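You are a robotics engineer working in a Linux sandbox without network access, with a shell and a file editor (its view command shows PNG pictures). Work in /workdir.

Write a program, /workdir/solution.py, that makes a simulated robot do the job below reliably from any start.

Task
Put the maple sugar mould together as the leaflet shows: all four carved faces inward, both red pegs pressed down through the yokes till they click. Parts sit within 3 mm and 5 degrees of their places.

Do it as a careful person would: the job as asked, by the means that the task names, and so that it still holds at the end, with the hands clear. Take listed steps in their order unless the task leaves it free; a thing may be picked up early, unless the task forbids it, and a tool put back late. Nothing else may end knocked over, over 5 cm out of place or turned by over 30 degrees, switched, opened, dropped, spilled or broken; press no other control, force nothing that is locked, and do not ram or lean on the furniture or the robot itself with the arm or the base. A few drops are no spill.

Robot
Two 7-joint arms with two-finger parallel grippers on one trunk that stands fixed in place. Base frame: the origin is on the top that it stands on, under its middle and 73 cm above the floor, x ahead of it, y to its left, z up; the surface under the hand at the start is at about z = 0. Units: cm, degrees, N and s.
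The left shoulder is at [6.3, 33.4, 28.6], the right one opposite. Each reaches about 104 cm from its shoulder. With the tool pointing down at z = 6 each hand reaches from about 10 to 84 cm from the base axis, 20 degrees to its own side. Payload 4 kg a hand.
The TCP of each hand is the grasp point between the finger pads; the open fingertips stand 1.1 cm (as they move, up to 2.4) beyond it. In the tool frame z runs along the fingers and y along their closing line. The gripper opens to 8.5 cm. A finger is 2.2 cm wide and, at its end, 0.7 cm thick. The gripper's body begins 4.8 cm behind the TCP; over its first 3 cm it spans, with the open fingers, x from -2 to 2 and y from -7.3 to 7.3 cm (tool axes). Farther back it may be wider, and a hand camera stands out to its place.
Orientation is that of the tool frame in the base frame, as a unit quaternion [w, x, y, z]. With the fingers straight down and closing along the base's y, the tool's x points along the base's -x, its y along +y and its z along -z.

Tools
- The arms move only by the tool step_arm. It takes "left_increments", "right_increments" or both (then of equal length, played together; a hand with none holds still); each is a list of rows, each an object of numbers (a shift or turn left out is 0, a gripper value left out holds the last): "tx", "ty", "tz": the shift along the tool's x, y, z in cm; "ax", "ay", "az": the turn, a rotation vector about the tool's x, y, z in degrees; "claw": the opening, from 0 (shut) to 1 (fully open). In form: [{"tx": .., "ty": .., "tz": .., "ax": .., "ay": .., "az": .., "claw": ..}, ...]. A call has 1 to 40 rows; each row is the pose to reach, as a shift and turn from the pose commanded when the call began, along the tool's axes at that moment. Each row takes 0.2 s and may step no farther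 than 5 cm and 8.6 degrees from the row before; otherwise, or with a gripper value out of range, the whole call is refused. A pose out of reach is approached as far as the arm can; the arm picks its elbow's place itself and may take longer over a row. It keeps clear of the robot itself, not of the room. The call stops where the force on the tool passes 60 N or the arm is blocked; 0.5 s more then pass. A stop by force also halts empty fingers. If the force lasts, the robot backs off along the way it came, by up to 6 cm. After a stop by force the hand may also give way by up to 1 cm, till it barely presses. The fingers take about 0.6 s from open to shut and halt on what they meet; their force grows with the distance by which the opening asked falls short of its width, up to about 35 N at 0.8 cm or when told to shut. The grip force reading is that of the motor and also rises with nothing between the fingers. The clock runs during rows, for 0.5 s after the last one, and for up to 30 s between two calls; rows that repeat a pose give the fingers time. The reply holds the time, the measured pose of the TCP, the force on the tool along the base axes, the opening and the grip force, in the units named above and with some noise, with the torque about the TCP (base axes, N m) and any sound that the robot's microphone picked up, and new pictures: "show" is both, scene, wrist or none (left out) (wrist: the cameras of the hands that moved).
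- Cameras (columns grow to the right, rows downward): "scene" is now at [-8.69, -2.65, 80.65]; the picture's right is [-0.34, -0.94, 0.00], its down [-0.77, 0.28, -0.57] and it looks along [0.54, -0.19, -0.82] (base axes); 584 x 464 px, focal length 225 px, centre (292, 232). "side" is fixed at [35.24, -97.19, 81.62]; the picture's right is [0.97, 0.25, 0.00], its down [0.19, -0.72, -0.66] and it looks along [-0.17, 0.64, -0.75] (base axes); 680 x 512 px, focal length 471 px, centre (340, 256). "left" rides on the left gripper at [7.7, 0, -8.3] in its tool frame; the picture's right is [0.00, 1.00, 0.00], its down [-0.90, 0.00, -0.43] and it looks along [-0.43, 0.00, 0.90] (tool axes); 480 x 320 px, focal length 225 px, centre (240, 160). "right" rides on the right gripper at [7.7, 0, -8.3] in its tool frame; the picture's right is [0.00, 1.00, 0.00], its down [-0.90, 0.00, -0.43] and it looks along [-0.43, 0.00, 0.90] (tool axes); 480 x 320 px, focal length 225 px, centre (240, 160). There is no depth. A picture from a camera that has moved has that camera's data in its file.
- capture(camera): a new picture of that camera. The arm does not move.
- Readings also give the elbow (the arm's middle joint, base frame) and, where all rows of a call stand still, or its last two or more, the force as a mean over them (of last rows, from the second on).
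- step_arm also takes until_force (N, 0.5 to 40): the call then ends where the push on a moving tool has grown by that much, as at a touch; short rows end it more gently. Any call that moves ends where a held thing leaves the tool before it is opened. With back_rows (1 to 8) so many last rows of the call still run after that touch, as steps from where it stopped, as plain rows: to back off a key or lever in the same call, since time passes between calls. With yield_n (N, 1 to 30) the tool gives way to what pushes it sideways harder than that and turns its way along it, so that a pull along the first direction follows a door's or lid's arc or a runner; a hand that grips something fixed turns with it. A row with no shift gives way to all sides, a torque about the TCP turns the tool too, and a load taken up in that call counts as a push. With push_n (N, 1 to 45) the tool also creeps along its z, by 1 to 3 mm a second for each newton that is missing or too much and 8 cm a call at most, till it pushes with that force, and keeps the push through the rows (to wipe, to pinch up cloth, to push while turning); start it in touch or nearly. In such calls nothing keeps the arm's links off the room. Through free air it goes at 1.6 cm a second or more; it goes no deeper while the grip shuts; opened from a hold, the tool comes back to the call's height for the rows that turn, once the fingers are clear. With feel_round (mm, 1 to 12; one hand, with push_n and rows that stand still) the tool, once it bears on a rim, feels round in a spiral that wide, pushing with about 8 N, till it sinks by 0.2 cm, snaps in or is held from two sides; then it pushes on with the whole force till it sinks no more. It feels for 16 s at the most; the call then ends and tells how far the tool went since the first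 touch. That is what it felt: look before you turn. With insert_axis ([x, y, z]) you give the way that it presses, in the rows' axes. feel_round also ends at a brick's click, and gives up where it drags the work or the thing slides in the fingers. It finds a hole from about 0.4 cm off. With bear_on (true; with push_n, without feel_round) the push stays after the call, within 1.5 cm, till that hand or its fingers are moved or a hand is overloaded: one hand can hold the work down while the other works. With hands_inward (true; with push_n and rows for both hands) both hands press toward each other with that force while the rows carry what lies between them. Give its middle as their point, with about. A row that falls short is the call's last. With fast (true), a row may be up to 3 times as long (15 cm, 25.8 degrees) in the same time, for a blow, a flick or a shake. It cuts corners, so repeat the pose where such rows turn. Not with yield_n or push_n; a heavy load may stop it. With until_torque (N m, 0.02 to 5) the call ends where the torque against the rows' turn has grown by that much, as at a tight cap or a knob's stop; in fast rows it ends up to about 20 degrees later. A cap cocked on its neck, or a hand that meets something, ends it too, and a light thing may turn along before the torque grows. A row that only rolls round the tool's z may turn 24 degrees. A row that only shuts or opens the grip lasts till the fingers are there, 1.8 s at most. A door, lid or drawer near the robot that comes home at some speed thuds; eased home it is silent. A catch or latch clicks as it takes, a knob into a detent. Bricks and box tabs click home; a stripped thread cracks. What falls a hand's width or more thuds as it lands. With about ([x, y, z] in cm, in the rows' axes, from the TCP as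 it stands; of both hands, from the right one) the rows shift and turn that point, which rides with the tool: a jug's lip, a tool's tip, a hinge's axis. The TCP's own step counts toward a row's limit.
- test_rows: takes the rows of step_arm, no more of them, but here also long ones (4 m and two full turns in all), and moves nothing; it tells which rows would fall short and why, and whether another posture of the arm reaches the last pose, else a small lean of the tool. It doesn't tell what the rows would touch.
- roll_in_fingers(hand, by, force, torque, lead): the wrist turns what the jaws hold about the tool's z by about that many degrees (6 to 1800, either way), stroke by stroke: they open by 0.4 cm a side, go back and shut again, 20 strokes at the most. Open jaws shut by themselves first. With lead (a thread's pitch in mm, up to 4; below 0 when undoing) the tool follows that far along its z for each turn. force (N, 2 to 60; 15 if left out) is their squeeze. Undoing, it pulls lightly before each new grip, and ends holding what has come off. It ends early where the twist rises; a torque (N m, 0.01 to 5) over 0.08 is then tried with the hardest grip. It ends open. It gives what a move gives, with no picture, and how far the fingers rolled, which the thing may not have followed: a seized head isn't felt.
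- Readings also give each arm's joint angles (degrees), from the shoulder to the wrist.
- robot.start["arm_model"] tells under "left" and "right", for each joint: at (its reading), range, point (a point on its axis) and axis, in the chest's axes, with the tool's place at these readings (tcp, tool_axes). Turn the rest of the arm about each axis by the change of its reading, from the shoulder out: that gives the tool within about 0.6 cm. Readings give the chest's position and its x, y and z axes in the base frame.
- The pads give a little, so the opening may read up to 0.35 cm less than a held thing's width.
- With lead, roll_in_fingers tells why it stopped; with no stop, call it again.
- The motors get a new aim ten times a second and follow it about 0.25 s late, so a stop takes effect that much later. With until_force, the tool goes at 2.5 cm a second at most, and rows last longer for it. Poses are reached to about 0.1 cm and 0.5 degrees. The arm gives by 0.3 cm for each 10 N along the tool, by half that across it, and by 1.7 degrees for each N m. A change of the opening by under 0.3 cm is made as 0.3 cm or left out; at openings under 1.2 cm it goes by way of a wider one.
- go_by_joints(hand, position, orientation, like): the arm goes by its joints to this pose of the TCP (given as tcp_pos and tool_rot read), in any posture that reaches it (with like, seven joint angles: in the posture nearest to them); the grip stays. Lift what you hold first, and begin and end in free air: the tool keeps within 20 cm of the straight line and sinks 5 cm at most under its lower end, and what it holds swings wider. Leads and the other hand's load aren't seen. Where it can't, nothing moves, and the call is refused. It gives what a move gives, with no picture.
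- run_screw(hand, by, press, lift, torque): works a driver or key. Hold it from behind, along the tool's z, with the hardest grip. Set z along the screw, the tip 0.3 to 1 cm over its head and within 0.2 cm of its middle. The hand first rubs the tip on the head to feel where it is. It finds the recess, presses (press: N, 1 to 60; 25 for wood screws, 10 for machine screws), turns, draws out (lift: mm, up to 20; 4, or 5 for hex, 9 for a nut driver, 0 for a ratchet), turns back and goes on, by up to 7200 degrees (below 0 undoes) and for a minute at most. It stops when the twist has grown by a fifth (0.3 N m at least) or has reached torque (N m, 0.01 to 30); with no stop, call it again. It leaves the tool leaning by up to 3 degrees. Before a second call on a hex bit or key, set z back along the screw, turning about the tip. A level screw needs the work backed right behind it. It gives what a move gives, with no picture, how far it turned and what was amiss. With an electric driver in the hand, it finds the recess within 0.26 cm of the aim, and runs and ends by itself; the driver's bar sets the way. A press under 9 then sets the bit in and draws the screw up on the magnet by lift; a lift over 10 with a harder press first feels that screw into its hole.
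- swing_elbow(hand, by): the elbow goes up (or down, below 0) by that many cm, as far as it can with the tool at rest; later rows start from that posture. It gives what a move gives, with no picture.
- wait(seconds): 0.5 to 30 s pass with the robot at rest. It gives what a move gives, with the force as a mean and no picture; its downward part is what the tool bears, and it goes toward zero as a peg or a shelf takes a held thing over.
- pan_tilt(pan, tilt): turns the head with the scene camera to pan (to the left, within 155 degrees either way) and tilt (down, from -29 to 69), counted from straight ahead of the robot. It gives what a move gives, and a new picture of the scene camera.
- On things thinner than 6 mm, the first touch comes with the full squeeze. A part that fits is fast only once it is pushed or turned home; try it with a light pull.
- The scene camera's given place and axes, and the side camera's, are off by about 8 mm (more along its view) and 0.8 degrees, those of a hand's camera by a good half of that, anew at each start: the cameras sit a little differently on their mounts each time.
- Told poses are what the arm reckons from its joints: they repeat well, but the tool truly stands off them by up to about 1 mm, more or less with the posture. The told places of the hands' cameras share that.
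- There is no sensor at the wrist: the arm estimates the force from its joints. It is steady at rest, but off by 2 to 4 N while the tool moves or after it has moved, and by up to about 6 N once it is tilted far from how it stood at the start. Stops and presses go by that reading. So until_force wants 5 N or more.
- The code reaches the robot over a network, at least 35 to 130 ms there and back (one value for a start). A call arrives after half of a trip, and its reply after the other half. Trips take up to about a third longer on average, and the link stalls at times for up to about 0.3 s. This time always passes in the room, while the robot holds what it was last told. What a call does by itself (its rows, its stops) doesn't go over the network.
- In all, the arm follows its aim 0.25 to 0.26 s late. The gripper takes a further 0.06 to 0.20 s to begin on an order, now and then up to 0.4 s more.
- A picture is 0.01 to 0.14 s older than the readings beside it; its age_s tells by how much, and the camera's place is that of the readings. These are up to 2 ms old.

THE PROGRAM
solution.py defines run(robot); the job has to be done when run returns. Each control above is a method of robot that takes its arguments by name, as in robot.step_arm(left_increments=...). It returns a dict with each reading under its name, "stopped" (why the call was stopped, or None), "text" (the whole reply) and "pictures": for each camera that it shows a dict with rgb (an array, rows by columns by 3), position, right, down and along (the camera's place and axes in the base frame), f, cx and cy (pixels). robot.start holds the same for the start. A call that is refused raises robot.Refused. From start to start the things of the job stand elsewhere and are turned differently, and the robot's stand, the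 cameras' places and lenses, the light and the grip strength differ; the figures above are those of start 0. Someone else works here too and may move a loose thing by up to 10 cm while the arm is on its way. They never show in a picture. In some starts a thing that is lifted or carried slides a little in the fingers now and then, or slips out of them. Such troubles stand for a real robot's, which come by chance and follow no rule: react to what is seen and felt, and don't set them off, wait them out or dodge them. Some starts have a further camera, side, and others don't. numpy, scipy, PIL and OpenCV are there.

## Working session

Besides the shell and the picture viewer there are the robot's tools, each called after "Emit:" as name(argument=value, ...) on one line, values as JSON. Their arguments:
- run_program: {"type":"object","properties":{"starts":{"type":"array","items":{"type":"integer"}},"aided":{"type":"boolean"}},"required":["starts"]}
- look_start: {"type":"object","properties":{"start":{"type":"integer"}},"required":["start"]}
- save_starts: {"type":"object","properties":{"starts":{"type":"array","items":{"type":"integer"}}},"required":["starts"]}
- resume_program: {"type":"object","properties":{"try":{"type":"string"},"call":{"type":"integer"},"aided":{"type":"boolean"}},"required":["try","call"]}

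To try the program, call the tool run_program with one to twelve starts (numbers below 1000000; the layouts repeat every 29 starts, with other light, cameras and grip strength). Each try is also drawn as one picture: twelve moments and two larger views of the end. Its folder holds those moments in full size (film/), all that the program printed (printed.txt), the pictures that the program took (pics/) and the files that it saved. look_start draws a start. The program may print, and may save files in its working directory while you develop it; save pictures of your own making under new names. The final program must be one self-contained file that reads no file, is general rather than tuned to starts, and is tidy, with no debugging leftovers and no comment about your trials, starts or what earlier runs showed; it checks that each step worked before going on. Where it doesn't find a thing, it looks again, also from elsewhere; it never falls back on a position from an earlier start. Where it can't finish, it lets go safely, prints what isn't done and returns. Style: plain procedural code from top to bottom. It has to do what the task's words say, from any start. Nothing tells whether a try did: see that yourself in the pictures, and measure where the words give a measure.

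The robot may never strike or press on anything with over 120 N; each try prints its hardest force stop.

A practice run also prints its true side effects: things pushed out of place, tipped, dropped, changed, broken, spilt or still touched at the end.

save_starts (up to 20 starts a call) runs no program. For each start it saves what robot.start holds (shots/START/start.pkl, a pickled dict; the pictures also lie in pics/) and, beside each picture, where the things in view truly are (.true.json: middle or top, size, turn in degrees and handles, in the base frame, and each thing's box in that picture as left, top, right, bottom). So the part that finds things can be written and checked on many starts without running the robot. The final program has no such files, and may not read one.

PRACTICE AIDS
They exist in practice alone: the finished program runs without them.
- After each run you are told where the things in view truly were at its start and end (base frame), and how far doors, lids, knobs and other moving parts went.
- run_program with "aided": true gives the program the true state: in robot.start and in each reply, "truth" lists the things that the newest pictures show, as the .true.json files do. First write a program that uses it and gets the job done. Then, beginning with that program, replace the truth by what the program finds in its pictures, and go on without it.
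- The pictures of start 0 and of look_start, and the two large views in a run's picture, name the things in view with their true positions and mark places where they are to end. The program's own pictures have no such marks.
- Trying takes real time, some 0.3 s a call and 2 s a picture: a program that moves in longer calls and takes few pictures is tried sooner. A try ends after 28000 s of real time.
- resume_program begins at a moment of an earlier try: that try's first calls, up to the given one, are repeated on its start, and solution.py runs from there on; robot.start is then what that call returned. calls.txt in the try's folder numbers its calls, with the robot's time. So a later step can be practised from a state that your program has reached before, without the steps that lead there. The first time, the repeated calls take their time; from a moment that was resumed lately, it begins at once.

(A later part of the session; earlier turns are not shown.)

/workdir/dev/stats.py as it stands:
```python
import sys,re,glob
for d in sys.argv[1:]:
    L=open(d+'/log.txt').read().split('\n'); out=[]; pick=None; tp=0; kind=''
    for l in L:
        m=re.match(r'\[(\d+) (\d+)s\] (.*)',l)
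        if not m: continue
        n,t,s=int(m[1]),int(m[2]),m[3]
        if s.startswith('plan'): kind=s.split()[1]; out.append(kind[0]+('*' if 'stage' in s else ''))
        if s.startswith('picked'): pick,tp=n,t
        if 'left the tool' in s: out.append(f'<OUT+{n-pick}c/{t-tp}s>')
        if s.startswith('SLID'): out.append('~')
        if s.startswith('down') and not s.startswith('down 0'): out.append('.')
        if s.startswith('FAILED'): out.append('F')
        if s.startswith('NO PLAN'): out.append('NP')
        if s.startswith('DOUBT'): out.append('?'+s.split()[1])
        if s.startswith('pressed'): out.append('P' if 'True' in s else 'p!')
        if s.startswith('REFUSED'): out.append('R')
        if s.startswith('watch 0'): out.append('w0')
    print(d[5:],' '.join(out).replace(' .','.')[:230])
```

Emit:
run_program(starts=[100,101,102,103,104,105,106,107,108,109,110,111])

```text
start 100: the program ran to its end; ended at 1342 s after 518 calls; force stops 0; side effects: none; picture: runs/018_start100/film.png
truly, at the start (base frame, cm): mould base middle [26.7, 11.3, 1.1], turned -13.0 degrees; mould side middle [27.8, 34.8, 3.3], turned -98.0 degrees; mould end middle [24.9, -6.2, 3.9], turned -78.0 degrees; notched yoke middle [35.7, -38.6, 1.5], turned 13.0 degrees; mould side middle [38.0, 39.9, 3.3], turned -79.0 degrees; mould end middle [24.4, -22.6, 3.9], turned -82.0 degrees; notched yoke middle [3.7, -25.8, 1.5], turned 91.0 degrees; locking peg middle [30.7, -19.6, 5.3], turned 78.0 degrees; locking peg middle [29.6, -24.4, 5.3], turned 78.0 degrees; leaflet middle [56.7, 39.0, 13.3], turned -92.0 degrees; water pitcher middle [51.2, 2.9, 9.5], turned 120.0 degrees; plastic tumbler middle [54.0, -15.0, 5.3], turned 90.0 degrees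; plastic tumbler middle [51.0, -24.0, 5.3], turned 90.0 degrees; peg block middle [30.1, -22.0, 1.6], turned -102.0 degrees; plastic tumbler middle [54.0, -33.0, 5.3], turned 90.0 degrees
truly, at the end (base frame, cm): mould base middle [26.6, 11.0, 1.1], turned -14.0 degrees; mould side middle [27.5, 14.2, 4.7], turned -14.0 degrees; mould end middle [31.5, 9.7, 6.1], turned -104.0 degrees; notched yoke middle [34.0, 9.1, 7.5], turned -14.0 degrees; mould side middle [25.9, 7.7, 4.7], turned 166.0 degrees; mould end middle [21.8, 12.2, 6.1], turned 76.0 degrees; notched yoke middle [19.5, 12.8, 7.5], turned 166.0 degrees; locking peg middle [19.4, 12.8, 6.1], turned 20.0 degrees; locking peg middle [33.9, 9.1, 6.1], turned 165.0 degrees; leaflet middle [56.7, 39.0, 13.3], turned -92.0 degrees; plastic tumbler middle [54.0, -33.0, 5.3], turned 90.0 degrees; peg block middle [30.1, -22.0, 1.6], turned -102.0 degrees
The mould is together.

start 101: the program ran to its end; ended at 2144 s after 758 calls; force stops 0; side effects: none; picture: runs/018_start101/film.png
truly, at the start (base frame, cm): mould base middle [20.8, 4.3, 1.1], turned -170.0 degrees; mould side middle [19.3, 30.2, 3.3], turned -101.0 degrees; mould end middle [30.7, -30.6, 3.9], turned -80.0 degrees; notched yoke middle [22.2, -40.0, 1.5], turned -176.0 degrees; mould side middle [31.1, 22.9, 3.3], turned -59.0 degrees; mould end middle [19.9, -27.3, 3.9], turned -121.0 degrees; notched yoke middle [26.2, -18.3, 1.5], turned 0.0 degrees; locking peg middle [33.2, -43.8, 5.3], turned 117.0 degrees; locking peg middle [35.5, -48.2, 5.3], turned 117.0 degrees; water pitcher middle [51.2, -7.1, 9.5], turned 120.0 degrees; plastic tumbler middle [51.0, -34.0, 5.3], turned 90.0 degrees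; plastic tumbler middle [54.0, -25.0, 5.3], turned 90.0 degrees; peg block middle [34.4, -46.0, 1.6], turned -63.0 degrees; plastic tumbler middle [54.0, -43.0, 5.3], turned 90.0 degrees; leaflet middle [53.8, 29.9, 13.3], turned -100.0 degrees
truly, at the end (base frame, cm): mould base middle [20.8, 4.5, 1.1], turned -172.0 degrees; mould side middle [20.4, 7.9, 4.7], turned 8.0 degrees; mould end middle [25.8, 5.2, 6.1], turned -82.0 degrees; notched yoke middle [13.5, 3.6, 7.5], turned 8.0 degrees; mould side middle [21.3, 1.2, 4.7], turned -172.0 degrees; mould end middle [15.9, 3.9, 6.1], turned 98.0 degrees; notched yoke middle [28.3, 5.5, 7.5], turned -172.0 degrees; locking peg middle [28.3, 5.5, 6.1], turned 69.0 degrees; locking peg middle [13.4, 3.6, 6.1], turned 68.0 degrees; peg block middle [34.4, -46.0, 1.6], turned -63.0 degrees; cubby 11 door middle [17.9, 87.1, 37.8], turned to 0.0 degrees (shut 0.0, open 95.0); plastic tumbler middle [54.0, -43.0, 5.3], turned 90.0 degrees; plastic tumbler middle [51.0, -34.0, 5.3], turned 90.0 degrees; leaflet middle [53.8, 29.9, 13.3], turned -100.0 degrees; cubby 12 door middle [47.9, 87.1, 37.8], turned to 0.0 degrees (shut 0.0, open 95.0)
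truly, parts that move: cubby 12 door turns from 0 (shut) to 95 (open) degrees: 0 at the start, 0 to 0 on the way, 0 at the end; cubby 11 door turns from 0 (shut) to 95 (open) degrees: 0 at the start, 0 to 0 on the way, 0 at the end
The mould is together.

start 102: the program ran to its end; ended at 3438 s after 1992 calls; force stops 0; side effects: none; picture: runs/018_start102/film.png
truly, at the start (base frame, cm): mould base middle [22.3, 2.6, 1.1], turned -162.0 degrees; mould side middle [21.9, 26.7, 3.3], turned -109.0 degrees; mould end middle [30.3, -21.4, 3.9], turned -50.0 degrees; notched yoke middle [19.7, -10.2, 1.5], turned -74.0 degrees; mould side middle [35.5, 27.6, 3.3], turned -99.0 degrees; mould end middle [17.1, -39.3, 3.9], turned -70.0 degrees; notched yoke middle [7.0, -19.4, 1.5], turned -12.0 degrees; locking peg middle [36.4, -29.4, 5.3], turned 126.0 degrees; locking peg middle [39.4, -33.5, 5.3], turned 126.0 degrees; plastic tumbler middle [51.0, -34.0, 5.3], turned 90.0 degrees; plastic tumbler middle [54.0, -25.0, 5.3], turned 90.0 degrees; peg block middle [37.9, -31.4, 1.6], turned -54.0 degrees; plastic tumbler middle [54.0, -43.0, 5.3], turned 90.0 degrees; water pitcher middle [51.2, -7.1, 9.5], turned 120.0 degrees; leaflet middle [54.1, 27.4, 13.3], turned -84.0 degrees
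truly, at the end (base frame, cm): mould base middle [22.5, 3.0, 1.1], turned -163.0 degrees; mould side middle [26.1, 30.0, 3.3], turned 90.0 degrees; mould end middle [33.9, 13.5, 0.7], turned 40.0 degrees; notched yoke middle [19.7, -10.2, 1.5], turned -74.0 degrees; mould side middle [32.1, -48.1, 3.3], turned 90.0 degrees; mould end middle [17.1, -39.3, 3.9], turned -70.0 degrees; notched yoke middle [7.0, -19.4, 1.5], turned -12.0 degrees; locking peg middle [36.4, -29.4, 5.3], turned 126.0 degrees; locking peg middle [39.4, -33.5, 5.3], turned 126.0 degrees; peg block middle [37.9, -31.4, 1.6], turned -54.0 degrees; cubby 11 door middle [17.9, 87.1, 37.8], turned to 0.0 degrees (shut 0.0, open 95.0); plastic tumbler middle [54.0, -43.0, 5.3], turned 90.0 degrees; plastic tumbler middle [51.0, -34.0, 5.3], turned 90.0 degrees; cubby 12 door middle [47.9, 87.1, 37.8], turned to 0.0 degrees (shut 0.0, open 95.0); leaflet middle [54.1, 27.4, 13.3], turned -84.0 degrees
truly, parts that move: cubby 12 door turns from 0 (shut) to 95 (open) degrees: 0 at the start, 0 to 0 on the way, 0 at the end; cubby 11 door turns from 0 (shut) to 95 (open) degrees: 0 at the start, 0 to 0 on the way, 0 at the end
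TIME CAP
Not done: 2 of the 2 sides not in place.
Not done: 2 of the 2 ends not in place.
Not done: 2 of the 2 yokes not in place.
Not done: 2 of the 2 pegs not in place.

start 103: the program ran to its end; ended at 3444 s after 1334 calls; force stops 0; side effects: none; picture: runs/018_start103/film.png
truly, at the start (base frame, cm): mould base middle [20.5, 24.3, 1.1], turned -107.0 degrees; mould side middle [13.4, 49.7, 3.3], turned -61.0 degrees; mould end middle [11.4, 1.8, 3.9], turned -107.0 degrees; notched yoke middle [12.2, -12.7, 1.5], turned 159.0 degrees; mould side middle [27.1, 51.0, 3.3], turned -104.0 degrees; mould end middle [20.0, -13.8, 3.9], turned -104.0 degrees; notched yoke middle [20.5, 6.0, 1.5], turned -118.0 degrees; locking peg middle [27.5, -16.3, 5.3], turned 123.0 degrees; locking peg middle [30.3, -20.4, 5.3], turned 123.0 degrees; water pitcher middle [41.2, 12.9, 9.5], turned 120.0 degrees; leaflet middle [44.6, 47.8, 13.3], turned -90.0 degrees; plastic tumbler middle [44.0, -5.0, 5.3], turned 90.0 degrees; plastic tumbler middle [41.0, -14.0, 5.3], turned 90.0 degrees; plastic tumbler middle [44.0, -23.0, 5.3], turned 90.0 degrees; peg block middle [28.9, -18.3, 1.6], turned -57.0 degrees
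truly, at the end (base frame, cm): mould base middle [20.6, 25.0, 1.1], turned -107.0 degrees; mould side middle [23.9, 24.0, 4.7], turned -107.0 degrees; mould end middle [19.1, 20.3, 6.1], turned 163.0 degrees; notched yoke middle [18.4, 17.9, 7.5], turned 73.0 degrees; mould side middle [17.4, 26.0, 4.7], turned 73.0 degrees; mould end middle [22.1, 29.8, 6.1], turned -17.0 degrees; notched yoke middle [22.9, 32.2, 7.5], turned -107.0 degrees; locking peg middle [22.9, 32.2, 6.6], turned -148.0 degrees; locking peg middle [30.3, -20.4, 5.3], turned 123.0 degrees; leaflet middle [44.6, 47.8, 13.3], turned -90.0 degrees; plastic tumbler middle [44.0, -23.0, 5.3], turned 90.0 degrees
TIME CAP
Not done: 1 of the 2 pegs not in place.
Not done: a peg has not clicked.

start 104: the program ran to its end; ended at 3763 s after 848 calls; force stops 0; side effects: sugar side on the floor; picture: runs/018_start104/film.png
truly, at the start (base frame, cm): mould base middle [30.2, 20.6, 1.1], turned 104.0 degrees; mould side middle [20.5, 44.8, 3.3], turned -61.0 degrees; mould end middle [26.4, -1.1, 3.9], turned -124.0 degrees; notched yoke middle [16.8, 23.2, 1.5], turned 155.0 degrees; mould side middle [38.9, 43.6, 3.3], turned -113.0 degrees; mould end middle [21.0, -21.5, 3.9], turned -122.0 degrees; notched yoke middle [3.9, 12.7, 1.5], turned -88.0 degrees; locking peg middle [32.0, -21.7, 5.3], turned 127.0 degrees; locking peg middle [35.0, -25.7, 5.3], turned 127.0 degrees; leaflet middle [55.6, 48.3, 13.3], turned -91.0 degrees; water pitcher middle [51.2, 12.9, 9.5], turned 120.0 degrees; plastic tumbler middle [54.0, -5.0, 5.3], turned 90.0 degrees; plastic tumbler middle [51.0, -14.0, 5.3], turned 90.0 degrees; peg block middle [33.5, -23.7, 1.6], turned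 -53.0 degrees; plastic tumbler middle [54.0, -23.0, 5.3], turned 90.0 degrees
truly, at the end (base frame, cm): mould base middle [30.1, 20.6, 1.1], turned 105.0 degrees; mould side middle [41.7, -67.1, -72.2], turned -96.0 degrees; mould end middle [26.4, -1.1, 3.9], turned -124.0 degrees; notched yoke middle [16.8, 23.2, 1.5], turned 154.0 degrees; mould side middle [33.4, 21.4, 4.7], turned -75.0 degrees; mould end middle [21.0, -21.5, 3.9], turned -122.0 degrees; notched yoke middle [3.9, 12.7, 1.5], turned -88.0 degrees; locking peg middle [32.0, -21.7, 5.3], turned 127.0 degrees; locking peg middle [35.0, -25.7, 5.3], turned 127.0 degrees; leaflet middle [55.6, 48.3, 13.3], turned -91.0 degrees; peg block middle [33.5, -23.7, 1.6], turned -53.0 degrees
TIME CAP
Not done: 1 of the 2 sides not in place.
Not done: 2 of the 2 ends not in place.
Not done: 2 of the 2 yokes not in place.
Not done: 2 of the 2 pegs not in place.

start 105: the program ran to its end; ended at 2076 s after 711 calls; force stops 0; side effects: none; picture: runs/018_start105/film.png
truly, at the start (base frame, cm): mould base middle [26.1, 25.0, 1.1], turned 165.0 degrees; mould side middle [24.4, 50.1, 3.3], turned -86.0 degrees; mould end middle [17.4, -2.6, 3.9], turned -104.0 degrees; notched yoke middle [34.1, 10.9, 1.5], turned -102.0 degrees; mould side middle [33.2, 45.3, 3.3], turned -100.0 degrees; mould end middle [30.9, -18.8, 3.9], turned -86.0 degrees; notched yoke middle [22.0, -20.9, 1.5], turned 121.0 degrees; locking peg middle [41.1, -14.9, 5.3], turned 66.0 degrees; locking peg middle [39.0, -19.5, 5.3], turned 66.0 degrees; leaflet middle [50.5, 48.0, 13.3], turned -89.0 degrees; plastic tumbler middle [51.0, -14.0, 5.3], turned 90.0 degrees; plastic tumbler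 middle [54.0, -5.0, 5.3], turned 90.0 degrees; peg block middle [40.0, -17.2, 1.6], turned -114.0 degrees; water pitcher middle [51.2, 12.9, 9.5], turned 120.0 degrees; plastic tumbler middle [54.0, -23.0, 5.3], turned 90.0 degrees
truly, at the end (base frame, cm): mould base middle [26.1, 24.9, 1.1], turned 164.0 degrees; mould side middle [27.0, 28.2, 4.7], turned -16.0 degrees; mould end middle [30.9, 23.7, 6.1], turned -106.0 degrees; notched yoke middle [33.4, 22.9, 7.5], turned -16.0 degrees; mould side middle [25.2, 21.7, 4.7], turned 164.0 degrees; mould end middle [21.3, 26.3, 6.1], turned 74.0 degrees; notched yoke middle [18.8, 26.9, 7.5], turned 164.0 degrees; locking peg middle [18.8, 26.9, 6.1], turned -135.0 degrees; locking peg middle [33.3, 22.9, 6.1], turned -177.0 degrees; leaflet middle [50.5, 48.0, 13.3], turned -89.0 degrees
The mould is together.

start 106: the program ran to its end; ended at 3040 s after 992 calls; force stops 0; side effects: none; picture: runs/018_start106/film.png
truly, at the start (base frame, cm): mould base middle [19.0, 11.1, 1.1], turned 73.0 degrees; mould side middle [20.4, 40.7, 3.3], turned -109.0 degrees; mould end middle [12.5, -11.8, 3.9], turned -106.0 degrees; notched yoke middle [20.2, -24.6, 1.5], turned 111.0 degrees; mould side middle [31.7, 31.2, 3.3], turned -97.0 degrees; mould end middle [27.1, -16.0, 3.9], turned -129.0 degrees; notched yoke middle [31.0, -29.3, 1.5], turned 167.0 degrees; locking peg middle [42.5, -21.4, 5.3], turned 91.0 degrees; locking peg middle [42.5, -26.4, 5.3], turned 91.0 degrees; plastic tumbler middle [51.0, -24.0, 5.3], turned 90.0 degrees; plastic tumbler middle [54.0, -33.0, 5.3], turned 90.0 degrees; peg block middle [42.5, -23.9, 1.6], turned -89.0 degrees; plastic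 tumbler middle [54.0, -15.0, 5.3], turned 90.0 degrees; water pitcher middle [51.2, 2.9, 9.5], turned 120.0 degrees; leaflet middle [47.5, 40.5, 13.3], turned -94.0 degrees
truly, at the end (base frame, cm): mould base middle [19.1, 11.3, 1.1], turned 73.0 degrees; mould side middle [22.4, 10.3, 4.7], turned -107.0 degrees; mould end middle [20.6, 16.1, 6.1], turned -17.0 degrees; notched yoke middle [16.9, 4.1, 7.5], turned -107.0 degrees; mould side middle [15.9, 12.3, 4.7], turned 73.0 degrees; mould end middle [17.6, 6.6, 6.1], turned 163.0 degrees; notched yoke middle [21.4, 18.4, 7.5], turned 73.0 degrees; locking peg middle [16.9, 4.1, 6.1], turned 13.0 degrees; locking peg middle [21.4, 18.4, 6.1], turned 124.0 degrees; leaflet middle [47.5, 40.5, 13.3], turned -94.0 degrees; plastic tumbler middle [54.0, -33.0, 5.3], turned 90.0 degrees; peg block middle [42.5, -23.9, 1.6], turned -89.0 degrees; plastic tumbler middle [51.0, -24.0, 5.3], turned 90.0 degrees
The mould is together.

start 107: the program ran to its end; ended at 1725 s after 618 calls; force stops 0; side effects: none; picture: runs/018_start107/film.png
truly, at the start (base frame, cm): mould base middle [15.2, -3.5, 1.1], turned 94.0 degrees; mould side middle [20.7, 19.4, 3.3], turned -104.0 degrees; mould end middle [28.2, -35.0, 3.9], turned -115.0 degrees; notched yoke middle [30.7, -57.9, 1.5], turned -49.0 degrees; mould side middle [33.9, 21.0, 3.3], turned -76.0 degrees; mould end middle [13.0, -48.3, 3.9], turned -79.0 degrees; notched yoke middle [25.9, -22.3, 1.5], turned -2.0 degrees; locking peg middle [32.6, -43.5, 5.3], turned 98.0 degrees; locking peg middle [33.4, -48.4, 5.3], turned 98.0 degrees; plastic tumbler middle [54.0, -53.0, 5.3], turned 90.0 degrees; water pitcher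 middle [51.2, -17.1, 9.5], turned 120.0 degrees; plastic tumbler middle [51.0, -44.0, 5.3], turned 90.0 degrees; peg block middle [33.0, -45.9, 1.6], turned -82.0 degrees; plastic tumbler middle [54.0, -35.0, 5.3], turned 90.0 degrees; leaflet middle [48.7, 19.8, 13.3], turned -90.0 degrees
truly, at the end (base frame, cm): mould base middle [15.1, -3.6, 1.1], turned 93.0 degrees; mould side middle [18.5, -3.4, 4.7], turned -87.0 degrees; mould end middle [15.4, -8.6, 6.1], turned -177.0 degrees; notched yoke middle [15.5, -11.0, 7.5], turned 93.0 degrees; mould side middle [11.7, -3.8, 4.7], turned 93.0 degrees; mould end middle [14.8, 1.4, 6.1], turned 3.0 degrees; notched yoke middle [14.7, 3.9, 7.5], turned -87.0 degrees; locking peg middle [14.7, 3.9, 6.1], turned 94.0 degrees; locking peg middle [15.5, -11.0, 6.1], turned 114.0 degrees; cubby 11 door middle [17.9, 77.1, 37.8], turned to 0.0 degrees (shut 0.0, open 95.0); cubby 12 door middle [47.9, 77.1, 37.8], turned to 0.0 degrees (shut 0.0, open 95.0); peg block middle [33.0, -45.9, 1.6], turned -81.0 degrees; plastic tumbler middle [51.0, -44.0, 5.3], turned 90.0 degrees; plastic tumbler middle [54.0, -53.0, 5.3], turned 90.0 degrees; plastic tumbler middle [54.0, -35.0, 5.3], turned 90.0 degrees; leaflet middle [48.7, 19.8, 13.3], turned -90.0 degrees
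truly, parts that move: cubby 12 door turns from 0 (shut) to 95 (open) degrees: 0 at the start, 0 to 0 on the way, 0 at the end; cubby 11 door turns from 0 (shut) to 95 (open) degrees: 0 at the start, 0 to 0 on the way, 0 at the end
The mould is together.

start 108: the program ran to its end; ended at 1984 s after 703 calls; force stops 0; side effects: none; picture: runs/018_start108/film.png
truly, at the start (base frame, cm): mould base middle [24.4, 21.9, 1.1], turned 174.0 degrees; mould side middle [27.1, 41.1, 3.3], turned -82.0 degrees; mould end middle [27.7, 4.8, 3.9], turned -77.0 degrees; notched yoke middle [17.0, 0.3, 1.5], turned -74.0 degrees; mould side middle [34.8, 43.0, 3.3], turned -102.0 degrees; mould end middle [11.8, -13.6, 3.9], turned -77.0 degrees; notched yoke middle [16.5, -20.3, 1.5], turned -173.0 degrees; locking peg middle [31.9, -24.0, 5.3], turned 81.0 degrees; locking peg middle [31.2, -29.0, 5.3], turned 81.0 degrees; leaflet middle [56.4, 50.0, 13.3], turned -92.0 degrees; water pitcher middle [51.2, 12.9, 9.5], turned 120.0 degrees; plastic tumbler middle [54.0, -5.0, 5.3], turned 90.0 degrees; plastic tumbler middle [51.0, -14.0, 5.3], turned 90.0 degrees; plastic tumbler middle [54.0, -23.0, 5.3], turned 90.0 degrees; peg block middle [31.6, -26.5, 1.6], turned -99.0 degrees
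truly, at the end (base frame, cm): mould base middle [24.5, 21.9, 1.1], turned 173.0 degrees; mould side middle [24.9, 25.2, 4.7], turned -7.0 degrees; mould end middle [19.6, 22.4, 6.1], turned 83.0 degrees; notched yoke middle [17.1, 22.7, 7.5], turned 173.0 degrees; mould side middle [24.1, 18.5, 4.7], turned 173.0 degrees; mould end middle [29.5, 21.3, 6.1], turned -97.0 degrees; notched yoke middle [32.0, 21.0, 7.5], turned 173.0 degrees; locking peg middle [32.0, 21.0, 6.1], turned -179.0 degrees; locking peg middle [17.0, 22.7, 6.1], turned 148.0 degrees; leaflet middle [56.4, 50.0, 13.3], turned -92.0 degrees; peg block middle [31.5, -26.5, 1.6], turned -99.0 degrees
The mould is together.

start 109: the program ran to its end; ended at 2694 s after 922 calls; force stops 0; side effects: none; picture: runs/018_start109/film.png
truly, at the start (base frame, cm): mould base middle [27.9, 13.8, 1.1], turned -176.0 degrees; mould side middle [16.7, 36.4, 3.3], turned -113.0 degrees; mould end middle [26.4, -15.6, 3.9], turned -58.0 degrees; notched yoke middle [32.7, -35.0, 1.5], turned -4.0 degrees; mould side middle [36.8, 36.7, 3.3], turned -100.0 degrees; mould end middle [17.5, -26.9, 3.9], turned -79.0 degrees; notched yoke middle [16.0, 1.3, 1.5], turned -96.0 degrees; locking peg middle [37.1, -18.7, 5.3], turned 89.0 degrees; locking peg middle [37.0, -23.7, 5.3], turned 89.0 degrees; leaflet middle [52.8, 41.2, 13.3], turned -90.0 degrees; plastic tumbler middle [54.0, -15.0, 5.3], turned 90.0 degrees; water pitcher middle [51.2, 2.9, 9.5], turned 120.0 degrees; plastic tumbler middle [51.0, -24.0, 5.3], turned 90.0 degrees; peg block middle [37.1, -21.2, 1.6], turned -91.0 degrees; plastic tumbler middle [54.0, -33.0, 5.3], turned 90.0 degrees
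truly, at the end (base frame, cm): mould base middle [27.7, 13.7, 1.1], turned -176.0 degrees; mould side middle [27.9, 10.3, 4.7], turned -176.0 degrees; mould end middle [32.7, 14.1, 6.1], turned -86.0 degrees; notched yoke middle [35.1, 14.2, 7.5], turned -176.0 degrees; mould side middle [27.4, 17.1, 4.7], turned 4.0 degrees; mould end middle [22.7, 13.3, 6.1], turned 94.0 degrees; notched yoke middle [20.2, 13.1, 7.5], turned 4.0 degrees; locking peg middle [35.1, 14.2, 6.1], turned 37.0 degrees; locking peg middle [20.2, 13.1, 6.1], turned 4.0 degrees; leaflet middle [52.8, 41.2, 13.3], turned -90.0 degrees; plastic tumbler middle [54.0, -33.0, 5.3], turned 90.0 degrees; peg block middle [37.1, -21.2, 1.6], turned -92.0 degrees
The mould is together.

start 110: the program ran to its end; ended at 3413 s after 1185 calls; force stops 0; side effects: none; picture: runs/018_start110/film.png
truly, at the start (base frame, cm): mould base middle [26.4, 15.1, 1.1], turned -88.0 degrees; mould side middle [23.5, 38.1, 3.3], turned -59.0 degrees; mould end middle [14.4, -11.8, 3.9], turned -61.0 degrees; notched yoke middle [16.6, -22.2, 1.5], turned -45.0 degrees; mould side middle [35.8, 30.4, 3.3], turned -90.0 degrees; mould end middle [25.4, -21.8, 3.9], turned -59.0 degrees; notched yoke middle [8.6, 3.2, 1.5], turned 12.0 degrees; locking peg middle [33.8, -25.5, 5.3], turned 93.0 degrees; locking peg middle [34.1, -30.5, 5.3], turned 93.0 degrees; leaflet middle [53.4, 38.8, 13.3], turned -81.0 degrees; water pitcher middle [51.2, 2.9, 9.5], turned 120.0 degrees; plastic tumbler middle [54.0, -15.0, 5.3], turned 90.0 degrees; plastic tumbler middle [51.0, -24.0, 5.3], turned 90.0 degrees; plastic tumbler middle [54.0, -33.0, 5.3], turned 90.0 degrees; peg block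 middle [33.9, -28.0, 1.6], turned -87.0 degrees
truly, at the end (base frame, cm): mould base middle [26.9, 14.8, 1.1], turned -88.0 degrees; mould side middle [23.5, 14.6, 4.7], turned 92.0 degrees; mould end middle [27.1, 9.8, 6.1], turned -178.0 degrees; notched yoke middle [27.2, 7.3, 7.5], turned 93.0 degrees; mould side middle [30.3, 14.9, 4.7], turned -88.0 degrees; mould end middle [26.7, 19.8, 6.1], turned 2.0 degrees; notched yoke middle [26.0, -12.3, 1.5], turned 179.0 degrees; locking peg middle [33.9, -25.5, 5.3], turned 92.0 degrees; locking peg middle [34.1, -30.5, 5.3], turned 92.0 degrees; leaflet middle [53.4, 38.8, 13.3], turned -81.0 degrees; peg block middle [34.0, -28.0, 1.6], turned -88.0 degrees; plastic tumbler middle [54.0, -33.0, 5.3], turned 90.0 degrees; plastic tumbler middle [51.0, -24.0, 5.3], turned 90.0 degrees
TIME CAP
Not done: 1 of the 2 yokes not in place.
Not done: 2 of the 2 pegs not in place.

start 111: the program ran to its end; ended at 1441 s after 528 calls; force stops 0; side effects: none; picture: runs/018_start111/film.png
truly, at the start (base frame, cm): mould base middle [18.8, -4.3, 1.1], turned 91.0 degrees; mould side middle [22.4, 32.3, 3.3], turned -125.0 degrees; mould end middle [33.5, -21.4, 3.9], turned -121.0 degrees; notched yoke middle [29.3, -51.9, 1.5], turned -34.0 degrees; mould side middle [31.2, 24.6, 3.3], turned -90.0 degrees; mould end middle [27.1, -37.0, 3.9], turned -57.0 degrees; notched yoke middle [7.1, -15.6, 1.5], turned 27.0 degrees; locking peg middle [37.5, -37.9, 5.3], turned 80.0 degrees; locking peg middle [36.7, -42.8, 5.3], turned 80.0 degrees; water pitcher middle [51.2, -7.1, 9.5], turned 120.0 degrees; plastic tumbler middle [54.0, -43.0, 5.3], turned 90.0 degrees; leaflet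 middle [51.6, 28.1, 13.3], turned -98.0 degrees; plastic tumbler middle [51.0, -34.0, 5.3], turned 90.0 degrees; peg block middle [37.1, -40.4, 1.6], turned -100.0 degrees; plastic tumbler middle [54.0, -25.0, 5.3], turned 90.0 degrees
truly, at the end (base frame, cm): mould base middle [18.8, -4.2, 1.1], turned 91.0 degrees; mould side middle [15.4, -4.2, 4.7], turned 91.0 degrees; mould end middle [18.8, -9.2, 6.1], turned -179.0 degrees; notched yoke middle [18.9, -11.6, 7.5], turned 91.0 degrees; mould side middle [22.2, -4.1, 4.7], turned -89.0 degrees; mould end middle [18.7, 0.8, 6.1], turned 1.0 degrees; notched yoke middle [18.8, 3.4, 7.5], turned 91.0 degrees; locking peg middle [18.9, -11.7, 6.1], turned 91.0 degrees; locking peg middle [18.8, 3.3, 6.1], turned -89.0 degrees; peg block middle [37.1, -40.4, 1.6], turned -99.0 degrees; cubby 11 door middle [17.9, 87.1, 37.8], turned to 0.0 degrees (shut 0.0, open 95.0); plastic tumbler middle [54.0, -43.0, 5.3], turned 90.0 degrees; plastic tumbler middle [51.0, -34.0, 5.3], turned 90.0 degrees; leaflet middle [51.6, 28.1, 13.3], turned -98.0 degrees; cubby 12 door middle [47.9, 87.1, 37.8], turned to 0.0 degrees (shut 0.0, open 95.0)
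truly, parts that move: cubby 12 door turns from 0 (shut) to 95 (open) degrees: 0 at the start, 0 to 0 on the way, 0 at the end; cubby 11 door turns from 0 (shut) to 95 (open) degrees: 0 at the start, 0 to 0 on the way, 0 at the end
The mould is together.
```

```bash
cd /workdir; python3 dev/stats.py runs/018_*; echo; grep -nE "DROP|left the tool|found side|NO PLAN|PUSH|pushed|FAILED|plan |put down|SOUND" runs/018_start104/log.txt | cut -c1-210 | head -40
```

```text
018_start100 s s e e y y F y F y ~.. ~.. p <OUT+4c/7s> F p* p P p P
018_start101 s s e <OUT+4c/12s> F e* e e ~ y y <OUT+5c/11s> F y* R y ~ ~. p <OUT+13c/28s> F NP p* <OUT+1c/2s> F NP p* ~ p P p P
018_start102 s s. e <OUT+4c/8s> F s ~ ~ ~. ~. ~. ~. ~. ~. ~. ~. ~. ~. ~. ~. F s* s ?side F s ~ ~. ~. ~. ~. ~. ~. ~. ~ ~. ~. ~. ~. ~. F s ~ ~. ~. ~. ~. ~. ~. ~. ~. ~.... F s* ~ s ~ ~. ~. ~. ~.. ~ ~ ~. ~. ~. ~. ~. ~. ~. F s ~ ~ ~. ~. ~. ~. ~. ~ 
018_start103 s R R ~ s* <OUT+2c/3s> F s* F s* <OUT+7c/73s> F s ~ s* s ~ ~. ~. ~. ~. ~. ~. ~. ~. ~. ~. ~. ~. F s* s ~ ~ ~. ~. ~. ~. ~. ~. ~. ~. ~. ~ ~. ~. ~ ~. ~ F s ~ F s* ~ s ?side ~ ~ ~ s e e ~ y ~ y R <OUT+13c/23s> F <OUT+16c/27s> y p <OUT+
018_start104 s s <OUT+6c/28s> F s* F NP s* F NP NP F NP NP F NP NP F NP NP F NP NP F F
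018_start105 s <OUT+3c/4s> F s* ?side s ~ ~ s e e ~ y F y <OUT+5c/12s> F y* R y y p <OUT+5c/12s> F p P p ~ P
018_start106 s <OUT+5c/8s> F s* s ?side F s ~ ~ ~ ~. ~. s* s e <OUT+5c/12s> F e* e* e ~ e ~ y <OUT+3c/4s> F y ~ y ~ NP NP F p <OUT+5c/9s> F p P p ?peg F p P
018_start107 s <OUT+6c/14s> F s* s s e e y <OUT+5c/11s> F y* y y p P p <OUT+9c/18s> F P
018_start108 s <OUT+3c/4s> F s s e ~ e y y <OUT+12c/19s> ~ p <OUT+7c/30s> F p! p! p! p P p <OUT+4c/13s> F p* <OUT+4c/9s> F p* p ~ P
018_start109 s s ~. e e ~ y ~ y <OUT+3c/4s> F y* ?yoke ~ y p <OUT+4c/7s> F p P NP F p* ?peg F p ~ ~ ~. ?end F e* NP NP NP F p ~ ~. P
018_start110 s s ~ ~.. e <OUT+5c/11s> F e* <OUT+1c/2s> F e* e* <OUT+4c/12s> F e* e* <OUT+1c/3s> F e* e ~ e y <OUT+1c/2s> F y ~ y <OUT+5c/13s> F y* y* <OUT+5c/10s> F y ?yoke ~ F y ~ F y* y ~.... ~.. ~... ~.. ~. F y* <OUT+185c/387s> F F
018_start111 s s <OUT+11c/33s> F <OUT+16c/42s> s F e e y <OUT+4c/9s> F y* y* y y ~. p P p P

1:[36 109s] found side [((0.92), 2300, [39.0, 43.6, -0.0, 0.0, -0.0, -113.6]), ((0.83), 2210, [20.5, 44.7, -0.0, 0.0, -0.0, -61.5])]
7:[53 186s] found side [((0.93), 3233, [39.0, 43.6, 0.0, 0.0, -0.0, -113.5]), ((0.84), 3403, [20.5, 44.7, -0.0, 0.0, -0.0, -61.4])]
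17:[53 186s] plan side left 0.550 [   0.       0.       6.298 -180.       0.       0.   ] mould [ 33.459  21.329   1.378  -0.025   0.019 -75.962]
38:[86 280s] plan side left 90.774 [ -0.849   0.      6.071   0.    150.      0.   ] mould [ 26.798  19.611   1.379  -0.007  -0.    104.168]
45:[102 341s] DROP left the tool above side [27.04 18.84 18.55]
46:[103 343s] SOUND heard: thud
47:[104 345s] FAILED
49:[142 462s] found side [((0.94), 3006, [26.7, 18.7, 3.3, 72.0, -61.0, -65.6]), ((0.38), 1618, [62.9, -10.7, 6.3, 127.2, -126.3, -1.9])]
56:[161 541s] found side [((0.93), 5026, [26.7, 18.7, 3.3, 72.0, -61.0, -65.6])]
66:[161 541s] plan side right 116.551 [-0.51   1.583  3.3   87.752 23.513 23.513] stage [ 20.    -44.7    10.     69.282  69.282 -69.282]
75:[181 632s] put down 0.059
76:[184 637s] SOUND heard: thud, thud
78:[185 637s] FAILED
80:[220 749s] found side [((0.52), 2652, [32.7, 21.3, 2.8, 76.6, -60.0, -56.6]), ((0.5), 1776, [37.3, 22.3, -0.6, 34.7, -26.7, -72.5])]
87:[249 854s] found side [((0.52), 2504, [33.0, 21.2, 2.4, 74.7, -58.1, -58.4]), ((0.39), 1663, [62.4, -10.4, 6.8, -126.0, 125.9, -2.7])]
94:[278 993s] found side [((0.61), 2600, [26.7, 19.6, 2.6, 63.1, 82.0, 78.5]), ((0.42), 1619, [62.5, -12.8, 6.8, 123.9, -130.2, 6.4])]
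101:[307 1114s] found side [((0.61), 2606, [26.6, 19.6, 2.6, 63.2, 82.3, 78.4]), ((0.37), 1984, [62.8, -22.7, 6.5, -127.7, 121.1, 0.5])]
111:[307 1114s] NO PLAN side
112:[307 1114s] plan side right 44.983 [-0.    1.72  3.3  90.    0.    0.  ] stage [34.7   -6.     0.75  69.282 69.282 69.282]
116:[313 1162s] FAILED
118:[350 1282s] found side [((0.55), 3035, [32.7, 21.1, 2.8, 76.5, -58.0, -59.3]), ((0.51), 2387, [37.2, 22.4, -0.2, 36.6, -24.0, -73.7])]
125:[369 1364s] found side [((0.56), 2270, [26.7, 19.6, 2.7, 60.7, 77.0, 81.6]), ((0.39), 1966, [62.8, -21.1, 6.5, -127.3, 125.1, -0.4])]
132:[387 1473s] found side [((0.52), 4794, [26.6, 19.6, 2.6, 60.6, 77.2, 81.7]), ((0.4), 1988, [62.8, -22.6, 6.5, -128.3, 122.4, 1.2])]
139:[409 1572s] found side [((0.66), 2561, [26.4, 19.5, 2.0, 58.3, 75.4, 82.6]), ((0.39), 2079, [62.9, -22.9, 6.4, -128.4, 121.6, 1.4])]
149:[409 1572s] NO PLAN side
150:[409 1572s] NO PLAN side
151:[409 1572s] FAILED
153:[443 1719s] found side [((0.6), 2863, [26.3, 19.3, 2.0, 58.3, 75.4, 82.6]), ((0.45), 2045, [37.1, 22.7, 0.3, 36.2, -20.2, -75.1])]
160:[460 1799s] found side [((0.65), 4277, [26.2, 19.3, 2.0, 58.3, 75.4, 82.6]), ((0.37), 1913, [62.6, -20.3, 6.6, -128.8, 125.3, 2.9])]
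167:[480 1908s] found side [((0.63), 5635, [26.2, 19.4, 2.0, 58.3, 75.4, 82.6]), ((0.38), 1894, [62.7, -20.3, 6.6, -128.9, 125.2, 3.0])]
174:[498 2015s] found side [((0.65), 7044, [26.2, 19.4, 1.9, 58.3, 75.4, 82.6]), ((0.37), 1886, [62.6, -20.2, 6.6, -128.7, 125.0, 2.8])]
184:[498 2015s] NO PLAN side
185:[498 2015s] NO PLAN side
186:[498 2015s] FAILED
188:[533 2155s] found side [((0.69), 2821, [26.1, 19.3, 1.9, 58.4, 75.3, 82.6]), ((0.47), 2082, [37.2, 22.4, -0.3, 35.1, -23.7, -74.0])]
195:[552 2235s] found side [((0.69), 4285, [26.2, 19.4, 1.9, 58.4, 75.4, 82.6]), ((0.41), 1897, [62.5, -19.8, 6.8, 129.1, -125.0, -3.8])]
202:[570 2344s] found side [((0.69), 5708, [26.2, 19.4, 1.8, 58.4, 75.4, 82.6]), ((0.42), 1721, [62.5, -15.9, 6.7, 125.5, -128.7, 2.9])]
209:[585 2439s] found side [((0.69), 7045, [26.2, 19.4, 1.8, 58.4, 75.4, 82.6]), ((0.41), 1972, [62.5, -19.9, 6.8, 128.5, -124.8, -4.3])]
219:[585 2439s] NO PLAN side
220:[585 2439s] NO PLAN side
```

```bash
cd /workdir && grep -E "DROP|left the tool|found end|NO PLAN|PUSH|pushed|FAILED|plan |put down|SOUND|FACES|DOUBT|seated" runs/018_start102/log.txt | cut -c1-190 | head -60
```

```text
[36 108s] found end [((0.88), 1821, [30.2, -21.5, -0.0, -0.0, 0.0, -51.5]), ((0.86), 1008, [17.0, -39.4, 0.0, -0.0, 0.0, -70.6])]
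[52 181s] found end [((0.87), 2214, [30.2, -21.5, 0.0, -0.0, 0.0, -51.3]), ((0.83), 1080, [17.0, -39.4, 0.0, -0.0, 0.0, -70.8])]
[64 235s] plan side right 0.113 [  0.      0.      6.298   0.    180.      0.   ] mould [21.182  5.867  1.397 -0.015  0.05  17.936]
[95 297s] seated? side [ 0.016 -0.046  0.01  -0.464 -0.098 -0.015] 0.896 0.892 665.400
[95 297s] plan side left 3.877 [  0.      0.      6.298   0.    180.      0.   ] mould [  23.339   -0.783    1.409   -0.119   -0.077 -161.785]
[139 368s] seated? side [-0.033  0.108 -0.104  0.499  0.224  0.133] 0.900 0.909 733.800
[139 368s] seated? side [ 0.072 -0.12  -0.093 -0.371 -0.072 -0.005] 0.904 0.913 602.400
[139 368s] plan end left 0.240 [   0.       0.       7.399 -180.       0.       0.   ] mould [ 27.194   4.141   2.204  -0.075   0.039 -71.918]
[152 401s] DROP left the tool travel end [27.32  3.98 20.  ]
[154 404s] FAILED
[189 501s] seated? side [ 0.018  0.17   0.89  -0.031 -0.218 -0.105] 0.373 0.478 3081.900
[189 501s] seated? side [-0.013  0.003  0.622 -1.362  0.255  0.272] 0.304 0.401 2365.500
[189 501s] found end [((0.87), 1014, [17.0, -39.4, 0.0, -0.0, 0.0, -70.6]), ((0.86), 1148, [30.3, 3.5, 6.0, -10.1, -43.8, -41.0]), ((0.61), 734, [17.1, 5.0, 4.8, -118.5, -24.4, -120.5])]
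[207 594s] seated? side [ 0.012  0.116  0.819  0.06  -0.156 -0.018] 0.340 0.435 4836.200
[207 594s] found end [((0.85), 1066, [17.0, -39.4, 0.0, -0.0, 0.0, -70.8]), ((0.81), 2364, [30.3, 3.5, 6.0, -10.0, -43.8, -40.9])]
[210 633s] plan side right 31.817 [   0.       0.       6.298 -180.       0.       0.   ] mould [21.298  5.777  1.4   -0.002  0.078 18.086]
[379 840s] FAILED
[382 843s] plan side right 30.876 [  0.874   0.01    5.857 173.944  -0.008 -46.272] stage [ 20. -24.   0.   0.   0.  60.]
[390 870s] put down 0.005
[394 875s] plan side left 28.189 [  0.      0.      6.298   0.    180.      0.   ] mould [  22.479   -0.918    1.376   -0.063   -0.162 -161.463]
[398 891s] DOUBT side 0.417 239.800
[398 891s] FAILED
[435 996s] found end [((0.95), 1651, [35.4, 9.4, 0.6, 44.3, -97.5, -98.0]), ((0.88), 973, [17.0, -39.4, 0.0, -0.0, 0.0, -70.5]), ((0.35), 626, [8.8, 37.2, 0.4, 31.6, 111.1, 115.4])]
[460 1110s] found end [((0.94), 2787, [35.5, 9.5, 0.6, 44.3, -97.5, -97.9]), ((0.88), 1027, [17.0, -39.4, 0.0, -0.0, 0.0, -70.5])]
[463 1129s] plan side right 5.222 [   0.       0.       6.298 -180.       0.       0.   ] mould [  22.428   -0.839    1.361   -0.095   -0.183 -161.66 ]
[632 1332s] FAILED
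[635 1335s] plan side right 65.834 [ -0.887   0.004   6.032 173.671   0.129  47.121] mould [  22.969   -0.325    1.458   -0.167   -0.448 -160.652]
[797 1539s] FAILED
[800 1542s] plan side right 60.789 [ -1.432  -0.008   5.072 156.009   0.141  89.643] stage [ 32. -48.   0.   0.   0.  90.]
[810 1600s] put down 0.040
[814 1605s] plan side left 0.848 [   0.       0.       6.298 -180.       0.       0.   ] mould [20.742  6.228  1.424 -0.25   0.13  20.799]
[986 1847s] FAILED
[989 1850s] plan side left 47.099 [  0.892   0.025   6.131 175.496  -0.068 -39.883] mould [21.065  5.964  1.389 -0.027  0.008 17.003]
[1144 2012s] FAILED
[1147 2015s] plan side left 54.243 [  1.453   0.03    5.588 157.753   0.032 -86.654] stage [20. 18.  0.  0.  0. 30.]
[1154 2048s] put down 0.003
[1158 2053s] plan side right 30.354 [  0.      0.      6.298   0.    180.      0.   ] mould [21.448  5.924  1.385  0.127  0.018 14.977]
[1170 2090s] DROP left the tool lift side [19.95 18.03 15.35]
[1172 2093s] FAILED
[1210 2216s] found end [((0.94), 1602, [35.6, 9.8, 0.6, 38.7, -102.1, -102.6]), ((0.85), 1023, [17.0, -39.4, 0.0, -0.0, 0.0, -70.6]), ((0.32), 1719, [45.4, 13.1, 8.0, 120.0, 131.6, 4.2])]
[1244 2363s] found end [((0.94), 3232, [35.7, 9.9, 0.6, 38.7, -102.1, -102.7]), ((0.86), 1109, [17.0, -39.4, 0.0, -0.0, 0.0, -70.6])]
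[1247 2385s] plan side right 133.993 [  -0.51     1.583    3.3    -29.582  110.402 -110.402] stage [ 27.65   32.858  10.     90.729  52.382 -90.729]
[1265 2450s] put down 0.005
[1274 2478s] plan side left 123.562 [  -0.849    0.       6.071 -173.867    0.     -46.587] mould [  23.495   -0.761    1.378   -0.079    0.079 -164.877]
[1446 2682s] FAILED
[1449 2685s] plan side left 70.150 [ -1.516   0.032   5.651 153.108   0.015  94.63 ] stage [  26.   30.    0.   -0.   -0. -120.]
[1459 2726s] put down -0.051
[1463 2731s] plan side right 47.505 [  0.      0.      6.298   0.    180.      0.   ] mould [  23.404   -0.868    1.339   -0.247    0.657 -164.001]
[1631 2943s] FAILED
[1634 2946s] plan side right 91.331 [ -0.935   0.011   5.767  -0.139 151.623  -0.056] mould [  24.276   -1.094    1.396   -0.077    0.209 -162.24 ]
[1793 3138s] FAILED
[1796 3141s] plan side right 72.106 [ -1.609   0.005   4.858  -0.035 123.093  -0.063] stage [38. 36.  0.  0.  0. 90.]
[1804 3182s] put down 0.115
[1808 3186s] plan side left 46.280 [   0.       0.       6.298 -180.       0.       0.   ] mould [  24.423   -0.795    1.392   -0.045   -0.144 -162.646]
[1817 3211s] DOUBT side 0.591 240.500
[1977 3395s] FAILED
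[1980 3397s] FAILED
[1987 3423s] STOP go_by_joints stopped (left hand): the held thing left the tool; the commanded pose is now the measured one
[1987 3423s] SOUND heard: thud
```

```bash
cd /workdir && export OMP_NUM_THREADS=1; sed -n 66,79p runs/018_start104/log.txt | cut -c1-220; python3 dev/see.py runs/018_start104 175 178 179 185 -s 1.3 -c 2
```

```text
[161 541s] plan side right 116.551 [-0.51   1.583  3.3   87.752 23.513 23.513] stage [ 20.    -44.7    10.     69.282  69.282 -69.282]
[165 585s] refit side [-0.082 -0.002 -0.013 -0.001  0.06   0.002] 0.959 300.600
[165 585s] around [('side', (0.96), 300), ('end', (0.88), 121), ('yoke', (0.87), 169), ('yoke', (0.92), 122)]
[167 588s] refit side [ 0.001 -0.    -0.006  0.001 -0.022 -0.002] 0.881 227.000
[169 590s] refit side [-0.012 -0.001 -0.005  0.001 -0.018 -0.002] 0.856 198.000
[170 592s] picked [-0.048  0.037  0.014  0.007  0.055  0.024] 6.590
[175 615s] watch 8 105.748
[179 623s] held [-0.012 -0.008 -0.003  0.046  0.015  0.016] 0.732 0.732 476.200 1
[179 623s] around []
[181 632s] put down 0.059
[184 637s] SOUND heard: thud, thud
[185 637s] refit side [ 0.    -0.002  0.01   0.015  0.     0.   ] 0.093 130.100
[185 637s] FAILED
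[220 749s] seated? side [ 0.044  0.005  0.005  0.281 -0.107  0.035] 0.897 0.897 3931.400
```

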